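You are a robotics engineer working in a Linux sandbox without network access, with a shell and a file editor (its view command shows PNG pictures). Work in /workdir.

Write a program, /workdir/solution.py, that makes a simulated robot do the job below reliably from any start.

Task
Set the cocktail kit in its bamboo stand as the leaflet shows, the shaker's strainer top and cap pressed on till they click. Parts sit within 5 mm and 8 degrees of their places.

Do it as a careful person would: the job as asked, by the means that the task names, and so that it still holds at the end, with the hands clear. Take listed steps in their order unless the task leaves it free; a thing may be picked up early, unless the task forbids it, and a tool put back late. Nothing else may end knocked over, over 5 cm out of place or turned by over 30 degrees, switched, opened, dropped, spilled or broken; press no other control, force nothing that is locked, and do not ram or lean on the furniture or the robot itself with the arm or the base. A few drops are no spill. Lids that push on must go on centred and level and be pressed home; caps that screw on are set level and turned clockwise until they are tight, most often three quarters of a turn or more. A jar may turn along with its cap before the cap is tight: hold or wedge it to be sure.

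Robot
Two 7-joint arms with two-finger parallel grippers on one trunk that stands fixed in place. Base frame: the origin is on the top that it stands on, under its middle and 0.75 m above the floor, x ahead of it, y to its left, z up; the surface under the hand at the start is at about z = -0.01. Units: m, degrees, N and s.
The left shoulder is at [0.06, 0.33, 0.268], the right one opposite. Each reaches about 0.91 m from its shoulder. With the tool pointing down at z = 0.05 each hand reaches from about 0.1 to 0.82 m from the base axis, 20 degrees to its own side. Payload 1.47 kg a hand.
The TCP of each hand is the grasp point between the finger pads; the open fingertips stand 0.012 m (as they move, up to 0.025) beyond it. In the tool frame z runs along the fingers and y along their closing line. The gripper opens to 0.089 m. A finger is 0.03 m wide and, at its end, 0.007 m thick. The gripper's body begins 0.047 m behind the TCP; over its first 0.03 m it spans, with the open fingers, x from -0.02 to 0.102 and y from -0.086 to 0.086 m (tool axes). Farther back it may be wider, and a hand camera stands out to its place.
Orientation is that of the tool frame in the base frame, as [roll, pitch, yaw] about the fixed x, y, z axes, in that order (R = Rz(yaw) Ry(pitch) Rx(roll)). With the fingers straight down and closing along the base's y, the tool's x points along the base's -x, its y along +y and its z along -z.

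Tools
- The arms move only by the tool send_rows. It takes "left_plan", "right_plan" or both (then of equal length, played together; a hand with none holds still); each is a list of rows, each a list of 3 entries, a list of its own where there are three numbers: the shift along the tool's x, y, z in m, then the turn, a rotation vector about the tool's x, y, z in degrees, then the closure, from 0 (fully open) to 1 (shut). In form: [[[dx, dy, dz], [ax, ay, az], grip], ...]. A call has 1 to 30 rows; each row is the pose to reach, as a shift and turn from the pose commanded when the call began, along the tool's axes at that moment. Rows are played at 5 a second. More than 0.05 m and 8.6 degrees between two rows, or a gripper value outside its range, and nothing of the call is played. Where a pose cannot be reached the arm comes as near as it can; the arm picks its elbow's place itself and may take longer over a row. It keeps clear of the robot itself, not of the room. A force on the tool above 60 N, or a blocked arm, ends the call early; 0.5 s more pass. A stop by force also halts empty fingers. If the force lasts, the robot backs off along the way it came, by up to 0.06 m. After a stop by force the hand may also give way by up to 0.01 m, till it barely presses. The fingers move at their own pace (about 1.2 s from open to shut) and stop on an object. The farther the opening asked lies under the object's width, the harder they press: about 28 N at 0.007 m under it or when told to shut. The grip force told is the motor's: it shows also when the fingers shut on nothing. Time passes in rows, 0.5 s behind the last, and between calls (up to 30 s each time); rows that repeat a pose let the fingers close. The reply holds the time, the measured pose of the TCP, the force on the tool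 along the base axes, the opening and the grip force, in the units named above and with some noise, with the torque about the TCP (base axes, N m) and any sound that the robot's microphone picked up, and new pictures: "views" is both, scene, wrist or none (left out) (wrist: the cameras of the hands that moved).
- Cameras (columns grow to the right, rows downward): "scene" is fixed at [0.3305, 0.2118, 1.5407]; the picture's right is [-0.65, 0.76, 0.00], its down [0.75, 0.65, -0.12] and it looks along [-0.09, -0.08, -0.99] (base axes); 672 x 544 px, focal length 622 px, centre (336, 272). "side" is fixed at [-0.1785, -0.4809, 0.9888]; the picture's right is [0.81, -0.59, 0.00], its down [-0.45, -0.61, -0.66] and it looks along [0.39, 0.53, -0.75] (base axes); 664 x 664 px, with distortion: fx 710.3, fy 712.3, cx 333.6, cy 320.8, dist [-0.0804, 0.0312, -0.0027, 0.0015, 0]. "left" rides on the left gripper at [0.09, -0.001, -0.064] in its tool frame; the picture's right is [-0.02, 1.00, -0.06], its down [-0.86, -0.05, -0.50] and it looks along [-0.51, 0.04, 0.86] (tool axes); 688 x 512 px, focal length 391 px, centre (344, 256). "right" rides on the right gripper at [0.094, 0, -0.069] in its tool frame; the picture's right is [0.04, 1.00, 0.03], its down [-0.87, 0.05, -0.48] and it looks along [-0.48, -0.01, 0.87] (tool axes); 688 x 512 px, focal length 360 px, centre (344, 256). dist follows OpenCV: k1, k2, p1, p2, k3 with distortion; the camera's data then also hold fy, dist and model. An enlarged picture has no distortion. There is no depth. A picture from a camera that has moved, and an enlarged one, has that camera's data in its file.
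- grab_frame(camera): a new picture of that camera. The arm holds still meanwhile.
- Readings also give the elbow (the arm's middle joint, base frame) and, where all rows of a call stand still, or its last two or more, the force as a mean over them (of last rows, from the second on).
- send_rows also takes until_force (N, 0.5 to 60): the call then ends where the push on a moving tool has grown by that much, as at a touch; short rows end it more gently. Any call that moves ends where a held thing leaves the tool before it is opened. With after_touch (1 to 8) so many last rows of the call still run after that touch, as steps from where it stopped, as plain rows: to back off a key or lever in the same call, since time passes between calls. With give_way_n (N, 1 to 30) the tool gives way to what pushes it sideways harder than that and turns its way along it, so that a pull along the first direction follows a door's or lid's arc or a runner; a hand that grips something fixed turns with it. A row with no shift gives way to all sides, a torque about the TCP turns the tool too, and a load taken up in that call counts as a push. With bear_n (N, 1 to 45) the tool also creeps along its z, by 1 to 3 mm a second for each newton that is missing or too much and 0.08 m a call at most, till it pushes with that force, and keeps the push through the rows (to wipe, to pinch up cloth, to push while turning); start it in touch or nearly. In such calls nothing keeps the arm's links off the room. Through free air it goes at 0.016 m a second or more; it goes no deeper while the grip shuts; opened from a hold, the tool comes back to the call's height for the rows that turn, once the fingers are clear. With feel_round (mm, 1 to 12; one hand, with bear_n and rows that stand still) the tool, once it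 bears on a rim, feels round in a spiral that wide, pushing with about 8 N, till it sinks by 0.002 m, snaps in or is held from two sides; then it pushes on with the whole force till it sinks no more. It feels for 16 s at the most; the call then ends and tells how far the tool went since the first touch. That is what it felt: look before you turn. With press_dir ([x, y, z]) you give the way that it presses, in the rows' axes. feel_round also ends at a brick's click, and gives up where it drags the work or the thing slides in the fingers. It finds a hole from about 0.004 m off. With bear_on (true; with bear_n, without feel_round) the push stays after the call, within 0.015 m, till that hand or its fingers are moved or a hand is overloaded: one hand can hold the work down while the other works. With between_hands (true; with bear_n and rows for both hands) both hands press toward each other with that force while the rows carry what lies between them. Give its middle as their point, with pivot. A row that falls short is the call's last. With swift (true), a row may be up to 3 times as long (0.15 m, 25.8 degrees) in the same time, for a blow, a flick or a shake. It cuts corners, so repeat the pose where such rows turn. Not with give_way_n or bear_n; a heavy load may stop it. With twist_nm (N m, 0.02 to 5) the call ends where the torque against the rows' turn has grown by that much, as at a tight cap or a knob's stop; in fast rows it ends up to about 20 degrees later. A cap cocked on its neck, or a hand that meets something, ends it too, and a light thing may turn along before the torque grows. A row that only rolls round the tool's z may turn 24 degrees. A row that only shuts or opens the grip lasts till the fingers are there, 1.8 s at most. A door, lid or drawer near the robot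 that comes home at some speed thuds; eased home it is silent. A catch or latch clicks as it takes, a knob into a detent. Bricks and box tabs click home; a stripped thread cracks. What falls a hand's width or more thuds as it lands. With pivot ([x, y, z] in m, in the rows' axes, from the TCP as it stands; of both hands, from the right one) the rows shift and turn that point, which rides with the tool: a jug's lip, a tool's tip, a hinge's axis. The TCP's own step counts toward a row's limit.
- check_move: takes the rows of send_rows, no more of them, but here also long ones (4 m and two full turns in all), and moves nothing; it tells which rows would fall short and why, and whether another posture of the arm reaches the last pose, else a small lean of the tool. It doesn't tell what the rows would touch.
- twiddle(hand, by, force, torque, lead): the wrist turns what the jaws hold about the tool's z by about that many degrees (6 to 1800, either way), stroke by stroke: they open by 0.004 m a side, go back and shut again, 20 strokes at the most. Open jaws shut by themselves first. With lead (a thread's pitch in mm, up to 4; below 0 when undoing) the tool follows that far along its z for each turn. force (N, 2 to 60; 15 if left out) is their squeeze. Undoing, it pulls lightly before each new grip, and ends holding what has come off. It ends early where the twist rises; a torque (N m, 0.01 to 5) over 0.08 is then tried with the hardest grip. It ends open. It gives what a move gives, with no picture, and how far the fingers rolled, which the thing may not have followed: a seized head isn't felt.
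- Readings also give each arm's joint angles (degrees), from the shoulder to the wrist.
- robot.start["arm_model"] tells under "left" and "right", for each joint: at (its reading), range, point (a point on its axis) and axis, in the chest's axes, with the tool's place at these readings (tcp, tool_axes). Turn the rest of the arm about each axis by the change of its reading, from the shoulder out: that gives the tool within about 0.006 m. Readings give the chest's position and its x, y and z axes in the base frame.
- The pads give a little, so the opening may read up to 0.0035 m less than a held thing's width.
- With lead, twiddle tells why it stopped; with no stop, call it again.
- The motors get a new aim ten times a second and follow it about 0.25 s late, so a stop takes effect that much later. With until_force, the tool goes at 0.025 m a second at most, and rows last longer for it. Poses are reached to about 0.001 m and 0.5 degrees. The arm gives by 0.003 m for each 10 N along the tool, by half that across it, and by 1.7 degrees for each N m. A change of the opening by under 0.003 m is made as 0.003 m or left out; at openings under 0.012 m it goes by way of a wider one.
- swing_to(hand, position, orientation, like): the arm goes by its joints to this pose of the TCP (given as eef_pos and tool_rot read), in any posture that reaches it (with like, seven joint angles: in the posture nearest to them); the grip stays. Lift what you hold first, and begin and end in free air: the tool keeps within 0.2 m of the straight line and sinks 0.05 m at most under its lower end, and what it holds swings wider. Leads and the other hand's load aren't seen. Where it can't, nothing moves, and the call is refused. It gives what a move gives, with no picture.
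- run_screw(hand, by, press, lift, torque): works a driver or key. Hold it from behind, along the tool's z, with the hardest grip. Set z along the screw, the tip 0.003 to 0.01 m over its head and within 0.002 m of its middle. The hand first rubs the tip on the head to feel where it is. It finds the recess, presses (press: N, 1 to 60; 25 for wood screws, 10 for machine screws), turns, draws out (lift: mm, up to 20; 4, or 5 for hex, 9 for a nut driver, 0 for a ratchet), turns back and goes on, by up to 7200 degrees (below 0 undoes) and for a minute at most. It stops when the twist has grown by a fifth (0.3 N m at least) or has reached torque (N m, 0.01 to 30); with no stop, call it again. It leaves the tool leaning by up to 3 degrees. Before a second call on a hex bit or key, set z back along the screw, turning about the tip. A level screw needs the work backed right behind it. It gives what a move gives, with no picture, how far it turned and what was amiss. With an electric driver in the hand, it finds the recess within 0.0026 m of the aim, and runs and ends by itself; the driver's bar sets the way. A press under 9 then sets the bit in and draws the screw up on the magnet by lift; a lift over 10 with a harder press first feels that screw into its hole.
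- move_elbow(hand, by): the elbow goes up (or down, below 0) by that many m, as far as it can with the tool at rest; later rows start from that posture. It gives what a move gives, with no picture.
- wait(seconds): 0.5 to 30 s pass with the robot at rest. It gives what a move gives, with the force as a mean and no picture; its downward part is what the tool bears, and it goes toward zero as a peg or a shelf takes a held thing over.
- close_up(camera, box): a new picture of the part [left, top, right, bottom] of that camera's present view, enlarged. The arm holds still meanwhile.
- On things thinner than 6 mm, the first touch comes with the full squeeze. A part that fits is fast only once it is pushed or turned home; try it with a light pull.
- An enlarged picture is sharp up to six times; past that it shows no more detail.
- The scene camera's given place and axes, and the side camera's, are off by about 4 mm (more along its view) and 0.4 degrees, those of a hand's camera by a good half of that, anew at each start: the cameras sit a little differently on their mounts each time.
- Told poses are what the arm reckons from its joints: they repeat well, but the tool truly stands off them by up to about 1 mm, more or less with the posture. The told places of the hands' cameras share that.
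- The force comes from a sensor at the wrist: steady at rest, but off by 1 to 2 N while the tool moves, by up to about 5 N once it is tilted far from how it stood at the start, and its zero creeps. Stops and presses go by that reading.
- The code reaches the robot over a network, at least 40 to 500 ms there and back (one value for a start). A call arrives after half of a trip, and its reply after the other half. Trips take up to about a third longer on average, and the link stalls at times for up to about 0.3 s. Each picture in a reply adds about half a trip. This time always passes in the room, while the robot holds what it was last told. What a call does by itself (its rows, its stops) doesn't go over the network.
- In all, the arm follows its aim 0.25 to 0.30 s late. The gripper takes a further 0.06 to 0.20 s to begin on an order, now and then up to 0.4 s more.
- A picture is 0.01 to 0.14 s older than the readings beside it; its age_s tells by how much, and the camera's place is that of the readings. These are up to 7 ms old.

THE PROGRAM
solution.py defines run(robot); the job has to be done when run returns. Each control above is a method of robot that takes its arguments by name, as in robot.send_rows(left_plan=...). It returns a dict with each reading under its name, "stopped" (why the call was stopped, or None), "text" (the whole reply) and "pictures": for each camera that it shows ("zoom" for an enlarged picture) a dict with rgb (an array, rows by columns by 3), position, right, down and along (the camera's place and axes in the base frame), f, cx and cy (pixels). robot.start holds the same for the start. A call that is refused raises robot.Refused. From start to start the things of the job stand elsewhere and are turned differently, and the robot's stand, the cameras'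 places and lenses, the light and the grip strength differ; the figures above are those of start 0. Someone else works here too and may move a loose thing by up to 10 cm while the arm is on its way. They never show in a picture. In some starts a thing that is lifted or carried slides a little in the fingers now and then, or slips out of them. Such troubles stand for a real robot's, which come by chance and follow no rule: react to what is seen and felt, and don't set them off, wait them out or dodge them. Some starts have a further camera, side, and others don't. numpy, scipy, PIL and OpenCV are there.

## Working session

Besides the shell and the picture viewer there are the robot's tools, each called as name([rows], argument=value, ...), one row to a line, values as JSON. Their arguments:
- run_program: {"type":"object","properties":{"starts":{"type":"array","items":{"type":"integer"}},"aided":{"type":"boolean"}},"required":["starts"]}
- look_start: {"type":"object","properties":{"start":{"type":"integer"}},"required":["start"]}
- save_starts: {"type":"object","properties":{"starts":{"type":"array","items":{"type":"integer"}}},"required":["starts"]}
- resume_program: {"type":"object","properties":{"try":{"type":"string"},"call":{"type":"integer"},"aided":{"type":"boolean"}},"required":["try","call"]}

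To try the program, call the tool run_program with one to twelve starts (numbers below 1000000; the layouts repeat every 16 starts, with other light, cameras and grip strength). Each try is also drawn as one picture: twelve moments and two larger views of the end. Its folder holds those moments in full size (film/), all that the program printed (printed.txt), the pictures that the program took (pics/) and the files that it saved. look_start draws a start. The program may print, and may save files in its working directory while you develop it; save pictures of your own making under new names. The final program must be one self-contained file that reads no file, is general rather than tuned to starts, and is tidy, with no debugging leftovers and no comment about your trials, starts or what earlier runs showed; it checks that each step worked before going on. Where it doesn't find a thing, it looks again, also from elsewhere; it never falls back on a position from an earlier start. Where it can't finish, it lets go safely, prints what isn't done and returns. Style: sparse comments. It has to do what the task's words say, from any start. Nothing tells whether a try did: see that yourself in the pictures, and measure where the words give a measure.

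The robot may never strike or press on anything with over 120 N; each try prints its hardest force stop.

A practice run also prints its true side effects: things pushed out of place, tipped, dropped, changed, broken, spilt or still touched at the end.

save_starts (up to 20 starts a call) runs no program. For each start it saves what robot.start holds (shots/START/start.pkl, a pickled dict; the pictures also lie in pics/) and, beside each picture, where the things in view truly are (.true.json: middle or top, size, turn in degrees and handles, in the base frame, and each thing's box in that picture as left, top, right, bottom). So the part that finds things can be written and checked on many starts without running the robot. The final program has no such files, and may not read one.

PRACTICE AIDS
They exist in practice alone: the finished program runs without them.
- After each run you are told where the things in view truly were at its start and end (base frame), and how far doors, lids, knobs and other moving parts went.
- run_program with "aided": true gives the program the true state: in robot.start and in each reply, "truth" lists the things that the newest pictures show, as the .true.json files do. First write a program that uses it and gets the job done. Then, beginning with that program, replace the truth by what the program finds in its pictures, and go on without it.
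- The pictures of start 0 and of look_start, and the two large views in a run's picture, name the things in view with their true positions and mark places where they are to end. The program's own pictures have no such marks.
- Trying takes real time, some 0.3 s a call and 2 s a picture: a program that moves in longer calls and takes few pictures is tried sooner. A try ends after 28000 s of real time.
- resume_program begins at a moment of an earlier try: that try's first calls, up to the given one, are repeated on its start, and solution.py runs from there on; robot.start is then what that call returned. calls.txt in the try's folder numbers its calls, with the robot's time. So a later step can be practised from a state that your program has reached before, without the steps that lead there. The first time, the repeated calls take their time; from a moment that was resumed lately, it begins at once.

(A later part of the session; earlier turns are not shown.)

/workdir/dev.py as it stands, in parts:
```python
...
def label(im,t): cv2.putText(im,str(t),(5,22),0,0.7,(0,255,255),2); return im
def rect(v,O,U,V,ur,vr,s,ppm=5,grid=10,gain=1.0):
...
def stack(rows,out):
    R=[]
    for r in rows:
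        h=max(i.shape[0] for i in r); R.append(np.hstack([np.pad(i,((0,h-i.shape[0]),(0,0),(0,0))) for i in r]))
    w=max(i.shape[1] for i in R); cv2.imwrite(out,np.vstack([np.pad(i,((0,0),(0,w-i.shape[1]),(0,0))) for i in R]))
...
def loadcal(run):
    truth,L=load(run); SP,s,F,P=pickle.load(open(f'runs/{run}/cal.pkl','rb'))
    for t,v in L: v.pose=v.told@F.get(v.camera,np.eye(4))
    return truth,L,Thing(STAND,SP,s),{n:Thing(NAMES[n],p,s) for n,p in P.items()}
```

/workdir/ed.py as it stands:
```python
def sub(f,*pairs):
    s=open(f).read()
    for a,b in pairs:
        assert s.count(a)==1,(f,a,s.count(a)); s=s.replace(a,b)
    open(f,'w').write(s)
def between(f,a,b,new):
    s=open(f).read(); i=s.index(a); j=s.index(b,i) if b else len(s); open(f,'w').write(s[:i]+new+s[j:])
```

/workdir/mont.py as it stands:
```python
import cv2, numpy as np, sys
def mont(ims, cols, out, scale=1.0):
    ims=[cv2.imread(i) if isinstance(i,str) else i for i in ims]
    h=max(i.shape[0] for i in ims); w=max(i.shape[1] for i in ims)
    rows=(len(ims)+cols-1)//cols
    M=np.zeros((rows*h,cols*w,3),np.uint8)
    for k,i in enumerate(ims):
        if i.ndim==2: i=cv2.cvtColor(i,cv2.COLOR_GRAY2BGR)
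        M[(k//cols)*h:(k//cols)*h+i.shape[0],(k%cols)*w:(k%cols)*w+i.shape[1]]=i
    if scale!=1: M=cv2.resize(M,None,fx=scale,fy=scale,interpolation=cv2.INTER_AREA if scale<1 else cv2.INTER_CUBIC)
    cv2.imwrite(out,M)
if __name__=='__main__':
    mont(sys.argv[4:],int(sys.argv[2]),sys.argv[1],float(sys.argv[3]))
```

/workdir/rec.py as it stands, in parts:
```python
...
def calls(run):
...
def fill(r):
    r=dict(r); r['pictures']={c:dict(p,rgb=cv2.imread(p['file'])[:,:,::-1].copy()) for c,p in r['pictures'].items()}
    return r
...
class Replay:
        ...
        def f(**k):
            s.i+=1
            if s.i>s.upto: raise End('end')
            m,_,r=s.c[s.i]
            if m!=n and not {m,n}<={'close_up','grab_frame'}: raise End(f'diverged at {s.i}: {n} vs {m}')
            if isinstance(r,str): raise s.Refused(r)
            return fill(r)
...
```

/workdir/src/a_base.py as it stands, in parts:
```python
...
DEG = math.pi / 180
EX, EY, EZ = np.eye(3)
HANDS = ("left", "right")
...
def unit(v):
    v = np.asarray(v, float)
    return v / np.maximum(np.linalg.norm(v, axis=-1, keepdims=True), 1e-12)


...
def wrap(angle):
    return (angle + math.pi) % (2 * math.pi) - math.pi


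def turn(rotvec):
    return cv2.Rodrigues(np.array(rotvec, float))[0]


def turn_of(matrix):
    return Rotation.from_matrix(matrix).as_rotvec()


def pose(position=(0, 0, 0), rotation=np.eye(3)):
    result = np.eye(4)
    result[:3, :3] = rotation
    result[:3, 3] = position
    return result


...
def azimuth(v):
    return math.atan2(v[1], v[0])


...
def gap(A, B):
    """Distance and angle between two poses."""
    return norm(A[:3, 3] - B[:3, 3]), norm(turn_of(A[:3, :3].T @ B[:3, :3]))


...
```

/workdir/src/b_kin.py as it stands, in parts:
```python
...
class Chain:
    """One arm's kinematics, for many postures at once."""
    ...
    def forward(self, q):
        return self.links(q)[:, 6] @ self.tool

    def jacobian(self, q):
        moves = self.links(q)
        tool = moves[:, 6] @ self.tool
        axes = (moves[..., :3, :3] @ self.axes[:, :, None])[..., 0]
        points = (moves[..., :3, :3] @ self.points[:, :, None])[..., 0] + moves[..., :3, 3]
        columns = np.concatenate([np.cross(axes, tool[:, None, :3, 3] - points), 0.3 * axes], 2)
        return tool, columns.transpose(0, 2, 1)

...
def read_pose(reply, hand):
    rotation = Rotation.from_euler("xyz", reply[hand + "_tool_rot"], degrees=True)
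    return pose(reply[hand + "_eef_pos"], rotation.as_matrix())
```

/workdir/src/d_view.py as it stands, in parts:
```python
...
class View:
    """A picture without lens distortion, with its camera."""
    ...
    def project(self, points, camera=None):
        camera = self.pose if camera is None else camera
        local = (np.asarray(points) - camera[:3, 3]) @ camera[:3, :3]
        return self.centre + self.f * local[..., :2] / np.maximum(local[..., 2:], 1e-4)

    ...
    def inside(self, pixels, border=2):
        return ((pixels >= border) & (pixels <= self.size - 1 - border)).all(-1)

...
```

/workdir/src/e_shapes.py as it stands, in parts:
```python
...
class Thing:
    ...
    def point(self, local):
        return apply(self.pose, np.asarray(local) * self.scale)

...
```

```bash
cd /workdir; grep -v "anchor" runs/007_start6/notes.txt | cut -c1-260 | sed 's/the force on the tool changed by as much as was asked; the commanded pose now/F/'; for s in 5 4; do grep -v "anchor\|trim\|in hand" runs/007_start$s/notes.txt | cut -c1-250| sed 's/the force on the tool changed by as much as was asked; the commanded pose now/F/' | head -42 | tail -30; done
```

```text
[23 45] calibration 5 of 5 rms 0.4679
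[23 45] stand [-0.19  0.06 -0.36] 0.9556 0.9607
[23 45] direct 1.125
[23 45] take shaker tin left h100 w56.6 a0+ pad(0,18) None
[27 53]   before grasp 0.8511 1 [-0.77  0.69 -0.15]
[29 55]   before grasp 0.7579 1 [-0.14 -0.04 -0.61]
[31 61]   width 0.0569 0.05657
[39 76]   in hand [0.73 0.72] [ 0.18 -0.18 -0.04 -0.03 -0.08]
[39 76]   miss [-0.32 -0.03  0.08] 0.2183
[42 80]   in hand [0.69 0.77] [ 0.    0.29  0.09 -0.04  0.05]
[42 80]   miss [-0.18 -0.14 -0.31] 0.1795
[43 82]   trim [ 0.32 -0.18  0.51] [0.01 0.02 0.08]
[44 84]   trim [-0.13  0.12 -0.39] [0.12 0.11 0.08]
[45 88]     ! send_rows stopped in row 17 (left hand): F l 
[45 88]   sunk [ 0.91  0.72 29.53] [-0.3  0.2  0.9]
[49 92]   check [0.76 0.81] [ -0.15  -0.36 -29.23] [  -0.12   -0.04 -157.58]
[49 92] direct 1.435
[49 92] take strainer top right h44 w31.2 a15+ pad(0,7) None
[54 103]   before grasp 0.8336 1 [-0.47 -0.04  0.72]
[56 105]   before grasp 0.8133 1 [ 0.42 -0.32 -0.24]
[58 112]   width 0.0312 0.03115
[61 118] swing_to was refused: it found no way there; nothing moved
[63 122] swing_to was refused: it found no way there; nothing moved
[69 131]   base [0.67 0.66] [ 0.22  0.19 -0.23  0.09  0.25]
[69 131]   in hand [0.75 0.78] [0.32 0.28 0.23 0.22 0.07]
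[69 131]   miss [-0.5   0.4  -0.82] 0.7524
[72 134]   base [0.73 0.87] [-0.04  0.03  0.06  0.05 -0.21]
[72 134]   in hand [0.73 0.75] [ 0.27  0.15 -0.18  0.01  0.1 ]
[72 134]   miss [-0.31  0.2  -0.66] 0.09576
[73 137]   trim [-0.42 -0.25 -0.64] [-0.09  0.14 -0.07]
[74 138]   trim [-0.42 -0.15 -0.24] [-0.09  0.14 -0.07]
[75 139]   trim [ 0.48 -0.05 -0.04] [-0.09  0.14 -0.07]
[76 140]   trim [ 0.48 -0.05  0.06] [-0.09  0.14 -0.07]
[78 144]     ! send_rows stopped in row 8 (right hand): F l 
[78 144]   sunk [ 0.76 -0.56  7.08] [-0.4  0.5  0.6]
[82 148]   check [0.77 0.81] [-0.23  0.1  -7.15] [  0.69  -0.29 135.07]
[85 160]     ! send_rows stopped in row 24 (right hand): F  heard: snap
[85 160]   pressed [ 1.62  3.59 -0.3 ] [-0.1 -0.3  1.4]
[88 161]   check [0.74 0.8 ] [-0.18  0.09 -8.41] [  0.79  -0.39 135.07]
[88 161] direct 2.072
[88 161] take shaker cap left h17 w33.6 a15+ pad(0,13) None
[101 192]   before grasp 0.8195 1 [0.07 0.11 0.02]
[103 194]   before grasp 0.8224 1 [ 0.21  0.08 -0.72]
[105 200]   width 0.036 0.03364
[107 205]     ! swing_to stopped (left hand): the held thing left the tool; the commanded pose is now the measured one heard: thud
[126 243]   base [0.74 0.7 ] [ 0.09  0.06  0.05 -0.49  0.27]
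[126 243]   in hand [0.32 0.13] [-0.88 -1.93  0.07 -0.    0.04]
[126 243]   miss [0.55 0.2  0.39] 0.4598
[129 246]   base [0.76 0.77] [ 0.06 -0.02 -0.09 -0.04  0.3 ]
[129 246]   in hand [0.36 0.45] [ 0.4   1.46  0.13  0.04 -0.04]
[129 246]   miss [ 0.56  0.58 -1.11] 0.2742
[130 249]   trim [-0.19 -0.6  -0.19] [-0.24  0.05  0.12]
[131 250]   trim [ 0.51  0.4  -0.19] [-0.24  0.05  0.12]
[132 252]   trim [-0.49 -0.   -0.19] [-0.24  0.05  0.12]
[133 253]   trim [0.51 0.3  0.01] [-0.24  0.05  0.12]
[135 256]     ! send_rows stopped in row 6 (left hand): F li 
[135 256]   sunk [-0.58  0.58  1.27] [-0.5  0.1  1.1]
[139 261]   check [0.16 0.14] [-1.23 -2.34  2.42] [ -0.27   0.45 -22.62]
[142 273]   pressed [  1.12  -2.89 -20.1 ] [-1.3  3.1 17.9]
[145 275]   check [0.19 0.15] [-1.44 -2.34  3.32] [ -0.87   0.52 -22.62]
[145 275] direct 1.393
[145 275] take jigger left h84 w39.9 a0+ pad(0,18) None
[151 289]   before grasp 0.8457 1 [ 0.05 -0.21 -0.09]
[153 291]   before grasp 0.7222 1 [-0.44 -0.1  -0.98]
[155 297]   width 0.0384 0.03994
[163 312]   in hand [0.77 0.79] [ 0.25 -1.09 -0.45  0.08 -2.87]
[163 312]   miss [-0.46  3.13  1.6 ] 1.838
[166 314]   in hand [0.8  0.81] [-0.18  0.16  0.1   0.   -0.  ]
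[166 314]   miss [ 0.05  0.41 -0.41] 0.3256
[167 317]   trim [ 0.43 -0.05  0.11] [-0.19 -0.2   0.17]
[168 319]   trim [ 0.43 -0.05  0.01] [-0.19 -0.2   0.17]
[169 320]   trim [-0.77  0.05  0.31] [-0.19 -0.2   0.17]
[170 321]   trim [ 0.53 -0.05 -0.89] [-0.19 -0.2   0.17]
[172 324]     ! send_rows stopped in row 6 (left hand): F li 
[172 324]   sunk [-0.64 -0.05 -0.3 ] [-0.2  0.6 -0.2]
[176 328]   check [0.19 0.23] [2.44 0.92 6.32] [-0.48 -0.96 22.33]
[176 328] direct 1.383
[176 328] take muddler right h100 w18.2 a30+ pad(-2,14) None
[182 343]   before grasp 0.8226 1 [-0.46  0.45 -0.47]
[184 346]   before grasp 0.8463 1 [ 0.09 -0.22 -0.45]
[186 352]   width 0.018 0.01816
[196 370]   in hand [0.75 0.91] [ 0.03  0.06  0.29  0.07 -0.17]
[196 370]   miss [ 0.43  0.2  -0.05] 0.1525
[199 373]   in hand [0.7 0.9] [ 0.21 -0.38  0.08 -0.04 -0.05]
[199 373]   miss [0.63 0.19 0.07] 0.1832
[200 376]   trim [-0.16 -0.64  0.03] [-0.07 -0.11  0.13]
[201 377]   trim [-0.04 -0.79 -0.16] [-0.15 -0.17  0.13]
[202 378]   trim [-0.24  0.41  0.14] [-0.15 -0.17  0.13]
[203 380]   trim [ 0.46  0.51 -0.16] [-0.15 -0.17  0.13]
[205 386]     ! send_rows stopped in row 20 (right hand): F  
[205 386]   sunk [-0.83  0.08 37.91] [-1.3 -0.6  0.5]
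[209 390]   check [0.77 0.75] [  0.15  -0.11 -37.98] [  0.02  -0.01 157.47]
[209 390] direct 2.234
[209 390] take bar spoon right h105 w5.0 a30+ pad(-7,9) None
[218 409]   before grasp 0.591 1 [-0.37  0.1  -0.35]
[220 412]   before grasp 0.6479 0.9111 [-0.53  0.02 -0.48]
[222 418]   width 0.0053 0.004969
[224 420] swing_to was refused: it found no way there; nothing moved
[233 438]   in hand [0.63 0.79] [ 0.4  -0.54  0.07 -0.18 -0.06 -0.91]
[233 438]   miss [-0.2  -1.35  0.58] 7.107
[236 442]   in hand [0.59 0.74] [-0.01  0.48  0.11  0.34  0.06 -1.54]
[236 442]   miss [ 0.63 -0.77 -0.16] 12.64
[237 445]   trim [-0.4  -0.02 -0.69] [-0.09 -0.01  0.14]
[238 447]   trim [0.6  0.24 0.59] [-0.11 -0.11  0.14]
[239 448]   trim [0.5  0.24 0.49] [-0.11 -0.11  0.14]
[240 449]   trim [-0.41 -0.18 -0.11] [-0.11 -0.11  0.24]
[242 456]     ! send_rows stopped in row 20 (right hand): F  
[242 456]   sunk [-0.52 -0.1  37.87] [1.  0.8 0.7]
[246 460]   check [0.58 0.58] [ -0.21   0.16 -38.74] [ 1.36 -0.02  1.15]
[246 460] direct 1.769
[246 460] take cocktail strainer right h66 w14.3 a45+ pad(-9,7) None
[253 477]   before grasp 0.8661 0.8702 [ 0.59  1.02 -0.22]
[255 479]   before grasp 0.8653 0.8088 [ 0.04  0.07 -0.27]
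[257 485]   width 0.0144 0.01433
[266 503]   in hand [0.78 0.84] [ 0.41 -0.    0.18 -0.06  0.39  0.31]
[266 503]   miss [-0.22 -0.38 -0.65] 0.5028
[269 506]   in hand [0.77 0.81] [ 0.34 -0.15  0.03 -0.02 -0.08  0.08]
[269 506]   miss [ 0.11 -0.12  0.08] 0.2402
[270 509]   trim [-0.06  0.17  0.22] [-0.07  0.22 -0.05]
[271 514]     ! send_rows stopped in row 20 (right hand): F  
[271 514]   sunk [-0.8  -0.15 37.69] [1.8 0.7 1. ]
[275 518]   check [0.58 0.85] [  0.37  -0.47 -36.5 ] [ 1.04 -0.04  2.11]
[275 518] direct 0.7316
[275 518] take bottle opener right h141 w36.3 a45+ pad(-5,11) None
[281 532]   before grasp 0.9022 1 [ 0.58  0.32 -0.62]
[283 534]   before grasp 0.9134 0.9211 [ 0.13 -0.39 -0.48]
[285 540]   width 0.0364 0.03631
[293 554]   in hand [0.75 0.84] [ 0.13  0.52  0.24  0.1  -0.38  0.26]
[293 554]   miss [-0.32 -0.47 -1.3 ] 0.5855
[296 557]   in hand [0.78 0.82] [ 0.66  0.39 -0.01  0.01  0.07 -0.01]
[296 557]   miss [-0.28  0.09 -0.45] 0.1959
[297 560]   trim [ 0.22  0.2  -0.75] [ 0.09 -0.17  0.05]
[298 561]   trim [0.42 0.2  0.45] [ 0.09 -0.17  0.05]
[299 562]   trim [0.42 0.2  0.35] [ 0.09 -0.17  0.05]
[300 563]   trim [-0.58 -0.1  -0.55] [ 0.09 -0.17  0.05]
[302 567]     ! send_rows stopped in row 6 (right hand): F l 
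[302 567]   sunk [ 0.19 -0.58  0.1 ] [1.4 0.9 0.7]
[306 571]   check [0.61 0.38] [ 0.73 -2.87  3.39] [-0.15 -0.18  8.06]
[53 79] direct 1.677
[53 79] take strainer top right h48 w33.8 a15+ pad(0,8) None
[59 92]   before grasp 0.71 1 [0.95 0.38 0.56]
[61 93]   before grasp 0.7308 1 [-0.28  0.04 -0.21]
[63 99]   width 0.034 0.03381
[70 109]   base [0.64 0.66] [-0.04  0.09 -0.11  0.13  0.4 ]
[70 109]   miss [ 0.34 -0.77 -0.86] 0.8884
[73 111]   base [0.66 0.79] [-0.26 -0.03 -0.55  0.11 -0.47]
[73 111]   miss [0.11 0.25 0.76] 0.2882
[79 120]     ! send_rows stopped in row 8 (right hand): F l 
[79 120]   sunk [ 0.75 -0.29  6.41] [ 0.1 -0.4  0.9]
[83 124]   check [0.73 0.78] [ 0.18  0.17 -6.44] [-0.24 -0.34 67.27]
[86 136]     ! send_rows  heard: snap
[86 136]   pressed [ 4.16  5.84 -0.3 ] [-3.7 -7.6 41.7]
[89 137]   check [0.73 0.82] [-0.3   0.49 -7.64] [-0.18 -0.24 67.27]
[89 137] direct 1.55
[89 137] take shaker cap right h19 w36.5 a15+ pad(0,14) None
[95 151]   before grasp 0.7255 1 [-0.   -0.15  0.46]
[97 153]   before grasp 0.7587 1 [ 0.01 -0.45 -0.36]
[99 159]   width 0.04 0.0365
[99 159] Traceback (most recent call last):
  File "solution.py", line 1616, in run
    try: job.seat(job.take(p))
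                  ~~~~~~~~^^^
  File "solution.py", line 1452, in take
    self.grip(arm, grasp)
    ~~~~~~~~~^^^^^^^^^^^^
  File "solution.py", line 1428, in grip
    raise Failed("the fingers did not close on it")
<run_path>.Failed: the fingers did not close on it
[51 71] direct 1.569
[51 71] take strainer top left h45 w32.0 a15+ pad(0,7) None
[57 83]   before grasp 0.7469 1 [0.96 0.37 0.08]
[59 84]   before grasp 0.7665 1 [ 0.27  0.28 -0.43]
[61 88]   width 0.0319 0.03195
[68 98]   base [0.63 0.7 ] [ 0.02 -0.   -0.12 -0.02 -0.13]
[68 98]   miss [-1.09 -0.33 -0.9 ] 0.3165
[71 99]   base [0.81 0.72] [-0.15  0.01 -0.03  0.05 -0.35]
[71 99]   miss [0.17 0.15 0.3 ] 0.3085
[73 103]     ! send_rows stopped in row 8 (left hand): F li 
[73 103]   sunk [-0.51 -0.39  7.15] [-0.1  0.4  1.4]
[77 106]   check [0.82 0.66] [ 0.5   0.28 -6.96] [-0.34 -0.02 22.55]
[80 115]     ! send_rows stopped in row 24 (left hand): F l heard: snap
[80 115]   pressed [ 1.09 -3.48 -0.54] [0.  0.2 2.8]
[83 116]   check [0.82 0.66] [ 0.54  0.39 -8.24] [-0.25 -0.15 22.55]
[83 116] direct 1.898
[83 116] take shaker cap right h18 w34.5 a15- pad(0,14) None
[88 125]   before grasp 0.8809 1 [-0.3   0.45  0.21]
[90 126]   before grasp 0.867 1 [-0.31  0.36 -0.53]
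[92 131]   width 0.0381 0.0345
[92 131] Traceback (most recent call last):
  File "solution.py", line 1616, in run
    try: job.seat(job.take(p))
                  ~~~~~~~~^^^
  File "solution.py", line 1452, in take
    self.grip(arm, grasp)
    ~~~~~~~~~^^^^^^^^^^^^
  File "solution.py", line 1428, in grip
    raise Failed("the fingers did not close on it")
<run_path>.Failed: the fingers did not close on it
```

View /workdir/runs/007_start6/film.png

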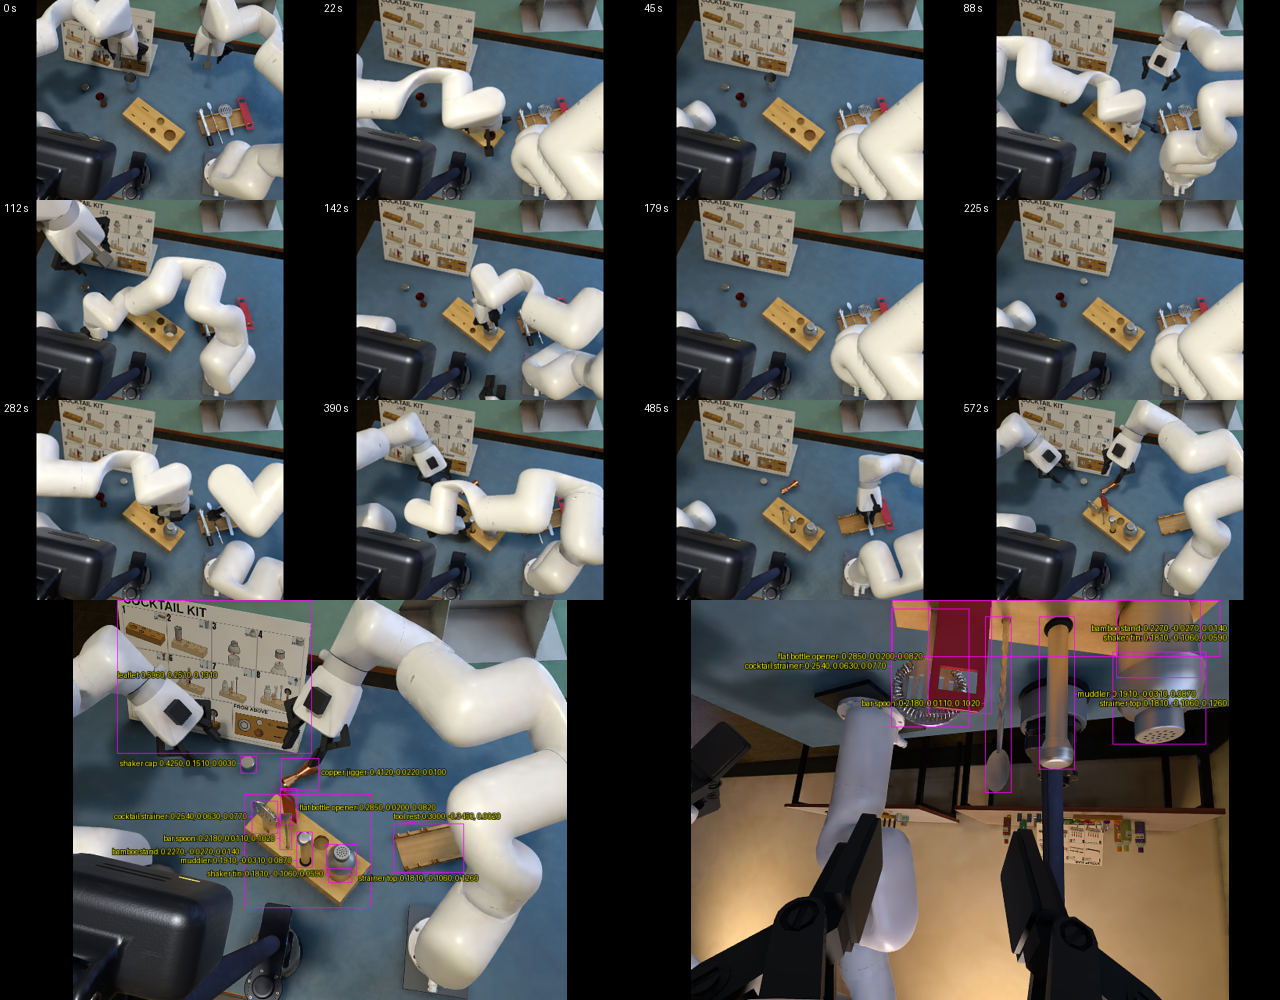

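```bash
cd /workdir
cat > exp/t13.py <<'E'
from dev import *
from rec import calls
C=calls('007_start6')
for i,(n,k,r) in enumerate(C):
    if isinstance(r,dict) and i>215:
        for t in r.get('truth') or []:
            if t['name']=='bar spoon' and r['pictures']: print(i,t['centre'],t['yaw'],t['tilt'],end=' | ')
print([ (t['name'],t['size']) for t in C[0][2]['truth']])
st=C[0][2]
for h,a,b in (('left',166,171),('right',199,204),('right',296,301),('left',129,134)):
    ch=Chain(st,h); last=None
    for i in range(a,b+1):
        n,k,r=C[i]
        if h+'_eef_pos' not in r: continue
        q=np.radians(r[h+'_joint angles']); p=np.array(r[h+'_eef_pos']); f=ch.forward(q)[0]
        cmd=f[:3,:3]@k[h+'_plan'][-1][0]
        if last: print(i,'cmd',(cmd*1e3).round(2),'dp',((p-last[1])*1e3).round(2),'fk',((f[:3,3]-last[2])*1e3).round(2),'dq',((q-last[0])/DEG).round(1),'dq cmd',(np.linalg.pinv(ch.jacobian(q)[1][0])@np.r_[cmd,0,0,0]/DEG).round(2), (np.array(r[h+'_elbow'])-last[3])*1e3)
        last=q,p,f[:3,3],np.array(r[h+'_elbow'])
E
./py exp/t13.py; python3 mont.py v/m.png 1 1 runs/007_start6/k220* runs/007_start6/k233* runs/007_start6/k236*
```

```text
218 [0.282, -0.298, 0.007] -68.0 90 | 220 [0.282, -0.298, 0.007] -68.0 90 | 232 [0.217, 0.012, 0.157] 83.0 0 | 233 [0.217, 0.012, 0.157] 83.0 0 | 235 [0.217, 0.013, 0.142] 90.0 0 | 236 [0.217, 0.013, 0.142] 90.0 0 | 245 [0.218, 0.011, 0.102] 102.0 2 | 246 [0.218, 0.011, 0.102] 102.0 2 | 253 [0.218, 0.011, 0.102] 102.0 2 | 255 [0.218, 0.011, 0.102] 102.0 2 | 265 [0.218, 0.011, 0.102] 102.0 2 | 266 [0.218, 0.011, 0.102] 102.0 2 | 268 [0.218, 0.011, 0.102] 102.0 2 | 269 [0.218, 0.011, 0.102] 102.0 2 | 274 [0.218, 0.011, 0.102] 102.0 2 | 275 [0.218, 0.011, 0.102] 102.0 2 | 281 [0.218, 0.011, 0.102] 102.0 2 | 283 [0.218, 0.011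, 0.102] 102.0 2 | 292 [0.218, 0.011, 0.102] 102.0 2 | 293 [0.218, 0.011, 0.102] 102.0 2 | 295 [0.218, 0.011, 0.102] 102.0 2 | 296 [0.218, 0.011, 0.102] 102.0 2 | 305 [0.218, 0.011, 0.102] 102.0 2 | 306 [0.218, 0.011, 0.102] 102.0 2 | [('bamboo stand', [0.269, 0.107, 0.046]), ('shaker tin', [0.057, 0.057, 0.101]), ('copper jigger', [0.04, 0.04, 0.084]), ('muddler', [0.029, 0.029, 0.173]), ('bar spoon', [0.022, 0.007, 0.203]), ('cocktail strainer', [0.066, 0.012, 0.152]), ('flat bottle opener', [0.036, 0.002, 0.163]), ('strainer top', [0.064, 0.064, 0.05]), ('shaker cap', [0.038, 0.038, 0.023]), ('leaflet', [0.442, 0.202, 0.279]), ('tool rest', [0.24, 0.086, 0.022])]
168 cmd [ 0.3  -0.04  0.08] dp [0.  0.  0.1] fk [0. 0. 0.] dq [0. 0. 0. 0. 0. 0. 0.] dq cmd [-0.07  0.01  0.02 -0.03 -0.02  0.01 -0.02] [0. 0. 0.]
169 cmd [ 0.3  -0.03  0.01] dp [ 1.2 -0.1 -0.3] fk [ 1.43  0.83 -0.47] dq [-0.3  0.   0.1  0.   0.   0.  -0.1] dq cmd [-0.08  0.01  0.03 -0.03 -0.01 -0.   -0.02] [1.1 0.  0.1]
170 cmd [-0.54  0.04  0.22] dp [-1.3  0.1  1.2] fk [-1.71 -0.55  0.79] dq [ 0.4  0.  -0.2  0.  -0.1  0.1  0.2] dq cmd [ 0.16 -0.02 -0.1   0.04 -0.    0.04  0.06] [-1.1 -0.1  0.3]
171 cmd [ 0.37 -0.03 -0.62] dp [ 1.2  0.  -1.4] fk [ 1.48  0.22 -1.11] dq [-0.4  0.   0.3  0.   0.1 -0.2 -0.2] dq cmd [-0.17  0.01  0.17 -0.    0.05 -0.09 -0.06] [ 1.1 -0.9 -0.1]
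201 cmd [-0.11 -0.45  0.02] dp [0.  0.  0.2] fk [0. 0. 0.] dq [0. 0. 0. 0. 0. 0. 0.] dq cmd [ 0.   -0.09 -0.    0.09  0.03 -0.02 -0.02] [0. 0. 0.]
202 cmd [-0.03 -0.55 -0.11] dp [ 0.2 -1.2 -0.3] fk [ 0.52 -0.86  0.07] dq [ 0.  -0.2 -0.1  0.2  0.  -0.1 -0.1] dq cmd [-0.   -0.1  -0.01  0.12  0.03 -0.04 -0.03] [-1.1 -0.9  0. ]
203 cmd [-0.17  0.29  0.1 ] dp [-0.7 -0.1  0.3] fk [-1.25  0.13  0.51] dq [ 0.1 -0.1  0.1  0.   0.1  0.1  0. ] dq cmd [ 0.01  0.04  0.02 -0.06  0.    0.04  0.03] [0. 0. 0.]
204 cmd [ 0.32  0.36 -0.11] dp [0. 0. 0.] fk [0. 0. 0.] dq [0. 0. 0. 0. 0. 0. 0.] dq cmd [-0.02  0.09 -0.01 -0.07 -0.05 -0.01  0.01] [0. 0. 0.]
298 cmd [ 0.15  0.14 -0.53] dp [-0.2  0.  -1.2] fk [-1.1   0.04 -0.53] dq [ 0.1  0.   0.   0.1  0.   0.  -0.1] dq cmd [-0.01  0.1   0.01 -0.02  0.05 -0.03 -0.07] [0. 0. 0.]
299 cmd [0.29 0.14 0.31] dp [0.  0.  0.1] fk [0. 0. 0.] dq [0. 0. 0. 0. 0. 0. 0.] dq cmd [-0.01  0.03 -0.01 -0.09 -0.    0.06  0.02] [0. 0. 0.]
300 cmd [0.29 0.14 0.24] dp [1.  0.3 0.9] fk [1.61 0.48 0.99] dq [-0.1  0.1  0.  -0.3  0.   0.1  0. ] dq cmd [-0.01  0.04 -0.01 -0.09  0.    0.06  0.02] [0. 0. 0.]
301 cmd [-0.41 -0.07 -0.39] dp [-0.2  0.4 -0.6] fk [-0.52 -0.02 -0.33] dq [0.  0.  0.  0.1 0.1 0.  0. ] dq cmd [ 0.02 -0.04  0.01  0.11  0.01 -0.08 -0.02] [0.1 0.8 0.1]
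131 cmd [-0.13 -0.42 -0.13] dp [-0.7 -1.   0. ] fk [-1.27 -0.72 -0.6 ] dq [ 0.1  0.2  0.1 -0.1 -0.1  0.   0.2] dq cmd [ 0.03  0.08  0.02 -0.06 -0.05 -0.03  0.07] [0. 0. 0.]
132 cmd [ 0.36  0.28 -0.13] dp [1.  0.4 0. ] fk [ 0.76  0.22 -0.01] dq [ 0.   0.  -0.1  0.   0.   0.  -0.1] dq cmd [-0.03 -0.01 -0.03  0.03  0.01 -0.01 -0.06] [0. 0. 0.]
133 cmd [-0.34  0.   -0.13] dp [-1.  -0.3 -0.2] fk [-0.51 -0.58  0.11] dq [ 0.   0.   0.1  0.   0.  -0.1  0.1] dq cmd [ 0.02 -0.02  0.02  0.04  0.02 -0.03  0.02] [0. 0. 0.]
134 cmd [0.36 0.21 0.01] dp [1.  0.1 0.1] fk [ 0.51  0.58 -0.11] dq [ 0.   0.  -0.1  0.   0.   0.1 -0.1] dq cmd [-0.03 -0.01 -0.03  0.01  0.    0.02 -0.05] [ 1.  -0.2 -0.1]
```

View /workdir/v/m.png

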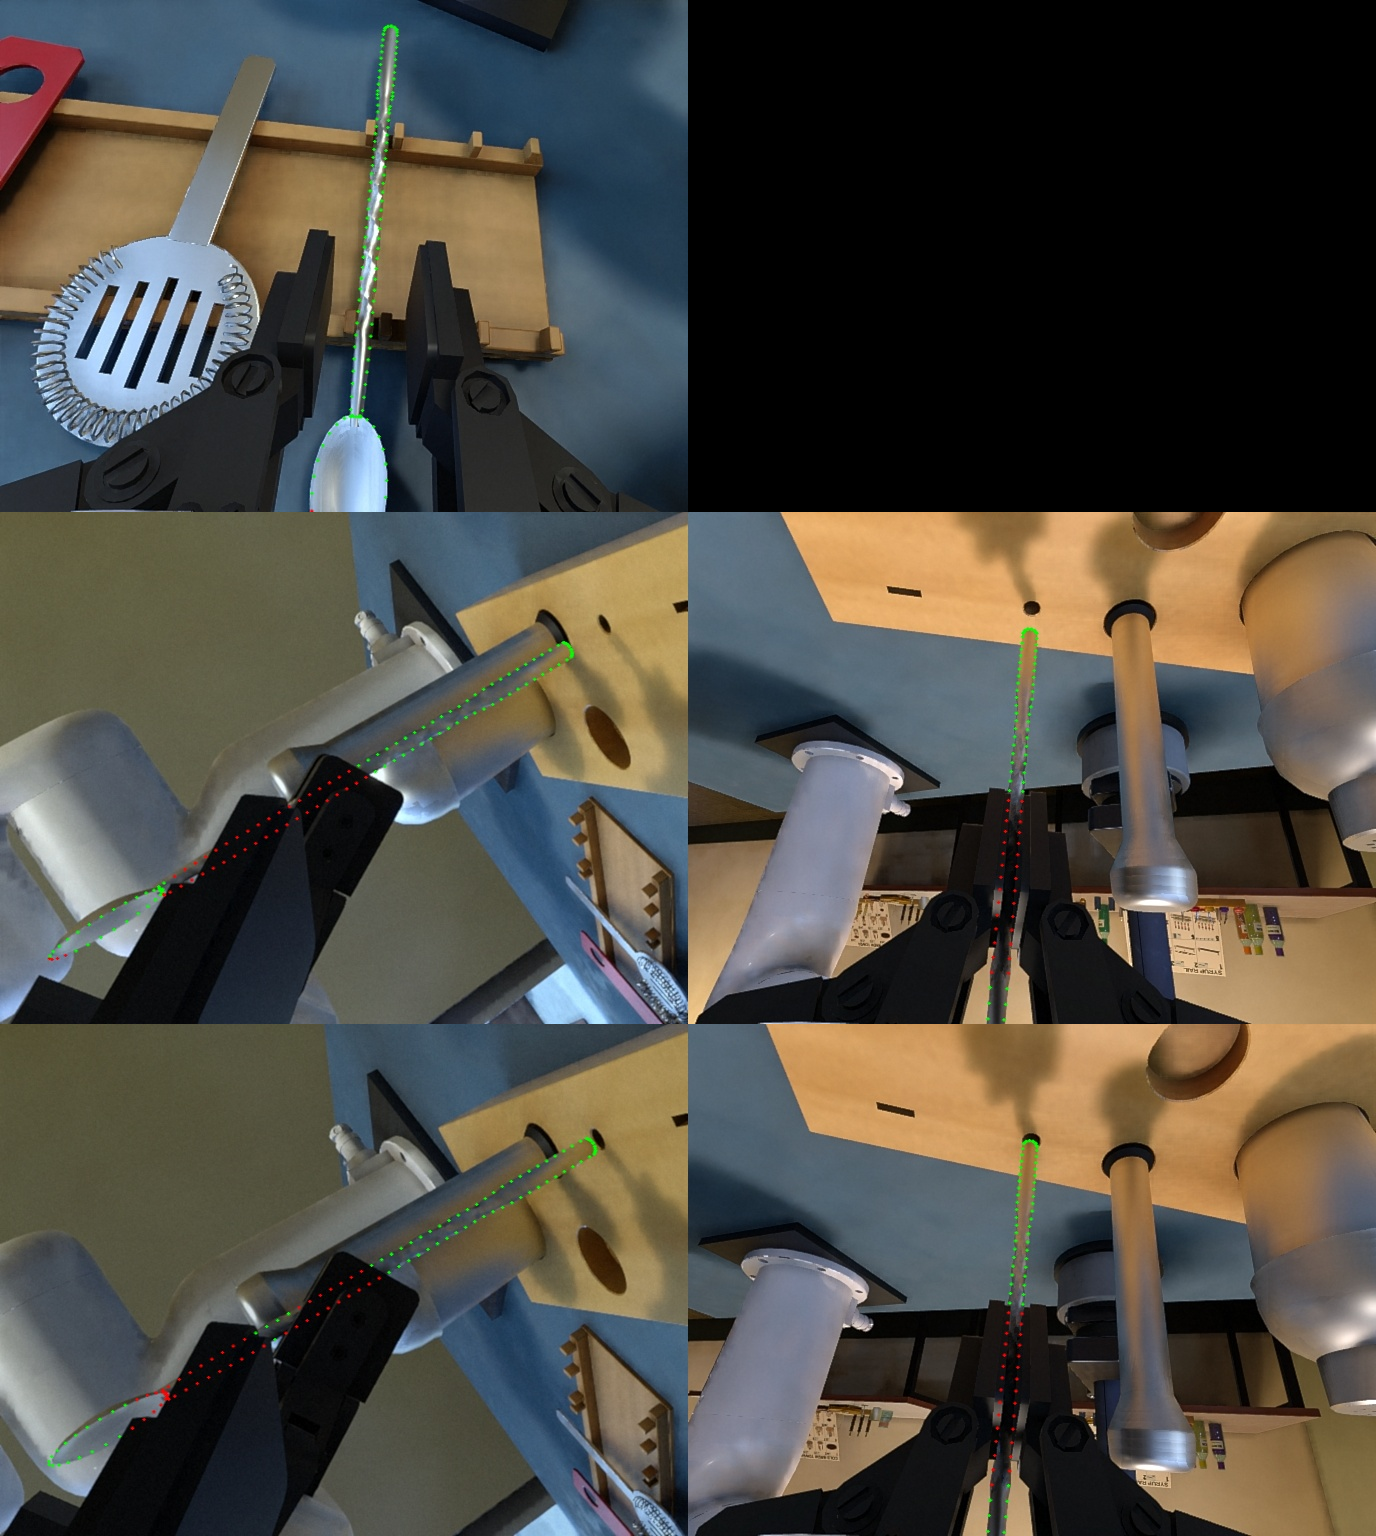

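```bash
cd /workdir && cat > exp/t14.py <<'E'
from dev import *
from rec import calls
D=[]
for run in ('007_start6','007_start5','007_start4'):
  C=calls(run)
  for h in HANDS:
    aim=None
    for i,(n,k,r) in enumerate(C):
        if isinstance(r,str): continue
        if n=='swing_to' and k['hand']==h: aim=pose(k['position'],Rotation.from_euler('xyz',k['orientation'],degrees=True).as_matrix()); j=0
        if r['stopped']: aim=None
        if n=='send_rows' and h+'_plan' in k and aim is not None:
            a=k[h+'_plan'][-1]; aim=aim@pose(a[0],turn(np.radians(a[1]))); P=read_pose(r,h); j+=1
            D.append((*(aim[:3,3]*1e3),*(P[:3,3]*1e3),*(turn_of(P[:3,:3]@aim[:3,:3].T)/DEG),j,i))
D=np.array(D); A=D[:,:3]; M=D[:,3:6]
print(len(D),'err',(M-A).std(0),'vs rounded',(M-A.round()).std(0),np.median(np.abs(M-A.round()),0),'frac',(M-M.round()).std(0),'rot',D[:,6:9].std(0))
for k in range(3): print(np.histogram(M[:,k]-M[:,k].round(),np.arange(-.55,.6,.1))[0])
for d in D[(D[:,-1]>160)&(D[:,-1]<205)]: print(d[-1],d[:3].round(2),d[3:6],d[6:9].round(2))
E
./py exp/t14.py
```

```text
144 err [0.3394 0.3167 0.3486] vs rounded [0.3999 0.3702 0.4844] [0.3 0.3 0.4] frac [0.2845 0.2737 0.3071] rot [0.1196 0.1281 0.1122]
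[ 9 13 19 14 10 13 13 25 15  8  5]
[ 5  8 24  2 16 13 24 17 17 11  7]
[10 11  8 17  9 20 10 14 14 18 13]
161.0 [237.34 -57.35 144.53] [237.3 -57.3 143.9] [ 0.01  0.1  -0.18]
164.0 [237.5  -57.86 128.36] [237.4 -57.7 128.1] [ 0.18  0.2  -0.17]
167.0 [237.42 -57.66 126.01] [237.3 -57.9 125.9] [ 0.19  0.2  -0.17]
168.0 [237.73 -57.7  126.09] [237.3 -57.9 126. ] [ 0.19  0.2  -0.17]
169.0 [238.03 -57.73 126.1 ] [238.5 -58.  125.7] [ 0.19  0.2  -0.17]
170.0 [237.49 -57.69 126.32] [237.2 -57.9 126.9] [ 0.19  0.2  -0.17]
171.0 [237.87 -57.73 125.7 ] [238.4 -57.9 125.5] [ 0.19  0.2  -0.17]
181.0 [ 311.98 -231.77  106.46] [ 312.2 -232.3  106.1] [-0.06 -0.13  0.07]
183.0 [ 303.45 -234.44   40.99] [ 302.5 -234.5   40.9] [-0.08  0.07 -0.04]
185.0 [ 271.44 -247.71   20.54] [ 271.1 -248.2   20.5] [-0.09 -0.04 -0.06]
186.0 [ 271.44 -247.71   20.54] [ 271.2 -248.    20.7] [-0.01 -0.11 -0.14]
187.0 [ 271.44 -247.71  120.54] [ 271.2 -248.3  120.7] [-0.02 -0.22 -0.06]
194.0 [186.94 -24.81 162.42] [186.9 -24.7 162.5] [ 0.05 -0.07 -0.03]
197.0 [186.66 -24.96 148.53] [187.2 -24.8 148.4] [ 0.11  0.1  -0.13]
200.0 [186.82 -25.31 145.81] [187.2 -24.8 145.8] [ 0.07  0.11 -0.13]
201.0 [186.72 -25.76 145.83] [187.2 -24.8 146. ] [ 0.15  0.17 -0.13]
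202.0 [186.69 -26.31 145.72] [187.4 -26.  145.7] [ 0.15  0.17 -0.13]
203.0 [186.52 -26.02 145.82] [186.7 -26.1 146. ] [ 0.15  0.17 -0.13]
204.0 [186.84 -25.67 145.71] [186.7 -26.1 146. ] [ 0.15  0.17 -0.13]
```

```bash
cd /workdir && cat > exp/t14.py <<'E'
from dev import *
from rec import calls
D=[]
for run in ('007_start6','007_start5','007_start4'):
  C=calls(run)
  for h in HANDS:
    aim=None
    for i,(n,k,r) in enumerate(C):
        if isinstance(r,str): continue
        if n=='swing_to' and k['hand']==h: aim=pose(k['position'],Rotation.from_euler('xyz',k['orientation'],degrees=True).as_matrix()); a0=aim; m0=last=read_pose(r,h)
        if r['stopped']: aim=None
        if n=='send_rows' and h+'_plan' in k and aim is not None:
            a=k[h+'_plan'][-1]; prev=aim; aim=aim@pose(a[0],turn(np.radians(a[1]))); P=read_pose(r,h)
            if gap(aim,a0)[0]>0.003: D.append((aim,P,a0,m0,last,prev))
            last=P
D=np.array(D); A,M,A0,M0,L,PV=D.transpose(1,0,2,3)
def conc(x,step=1e-3): return np.abs(np.exp(2j*np.pi*x/step).mean(0)).round(2)
print(len(D),'rel swing',conc(M[:,:3,3]-A0[:,:3,3]),conc(M[:,:3,3]-M0[:,:3,3]),'rel last',conc(M[:,:3,3]-L[:,:3,3]),'aim',conc(A[:,:3,3]-A0[:,:3,3]))
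r=sorted((conc(M[:,:3,3]+d*M[:,:3,2]).sum(),d) for d in np.arange(-0.3,0.05,0.0002))[-3:]; print(r)
e=(A-A0)[:,:3,3]*1e3; print('pred',((M-A0)[:,:3,3]*1e3-e.round()).std(0),((M-A0)[:,:3,3]*1e3-e).std(0))
for nm,f in (('euler',lambda R:Rotation.from_matrix(R).as_euler('xyz')),('rotvec',lambda R:Rotation.from_matrix(R).as_rotvec())):
    x=f(M[:,:3,:3]); print(nm,sorted((conc(x,s*DEG).sum(),s) for s in np.arange(0.15,1.1,0.0002))[-3:])
E
./py exp/t14.py
```

```text
127 rel swing [0.15 0.04 0.13] [0.09 0.12 0.04] rel last [0.28 0.38 0.17] aim [0.14 0.07 0.11]
[(np.float64(0.6000000000000001), np.float64(0.03339999999996329)), (np.float64(0.6000000000000001), np.float64(0.041999999999962345)), (np.float64(0.6100000000000001), np.float64(0.03359999999996327))]
pred [0.3924 0.4451 0.4506] [0.3516 0.32   0.3573]
euler [(np.float64(1.4400000000000002), np.float64(1.0702000000000262)), (np.float64(1.4600000000000002), np.float64(1.0706000000000264)), (np.float64(1.4700000000000002), np.float64(1.0704000000000262))]
rotvec [(np.float64(0.98), np.float64(0.7462000000000171)), (np.float64(0.98), np.float64(0.7464000000000172)), (np.float64(0.99), np.float64(0.5328000000000109))]
```

```bash
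cd /workdir
cat > exp/t15.py <<'E'
from dev import *
from rec import calls,fill
C=calls('007_start6'); ims=[]
for i in (218,232,235,245,246,253,265,266,274,275,292,293,305,306):
    r=fill(C[i][2]); v=View('left',list(r['pictures'].values())[0])
    t=[t for t in r['truth'] if t['name']=='bar spoon'][0]
    if t['tilt']>45: continue
    c=np.array(t['centre'])+EZ*0.083; d=unit(v.eye-c)
    if not v.inside(v.project(c)): continue
    U=unit(np.cross(EZ,d)); V=np.cross(d,U)
    ims.append(label(rect(v,c,U,V,(-22,22),(-35,28),0.9556,7,0,1.4),'%d az%.0f el%.0f'%(i,wrap(azimuth(d)-(t['yaw']-90)*DEG)/DEG,math.asin(d[2])/DEG)))
truth,L,stand,P=loadcal('005_start2'); th=P['bar spoon']; row=[]
for t,v in L:
    if t=='bar spoon':
        c=th.point((0,0,0.192)); d=unit(v.eye-c); U=unit(np.cross(th.pose[:3,2],d)); V=np.cross(d,U); l=d@th.pose[:3,:3]
        row.append(label(rect(v,c,U,V,(-22,22),(-35,28),th.scale,7,0,1),'az%.0f el%.0f'%(wrap(azimuth(l)+90*DEG)/DEG,math.asin(l[2])/DEG)))
stack([ims[:6],row+ims[6:]],'v/a.png')
E
./py exp/t15.py
```

```text
(no output)
```

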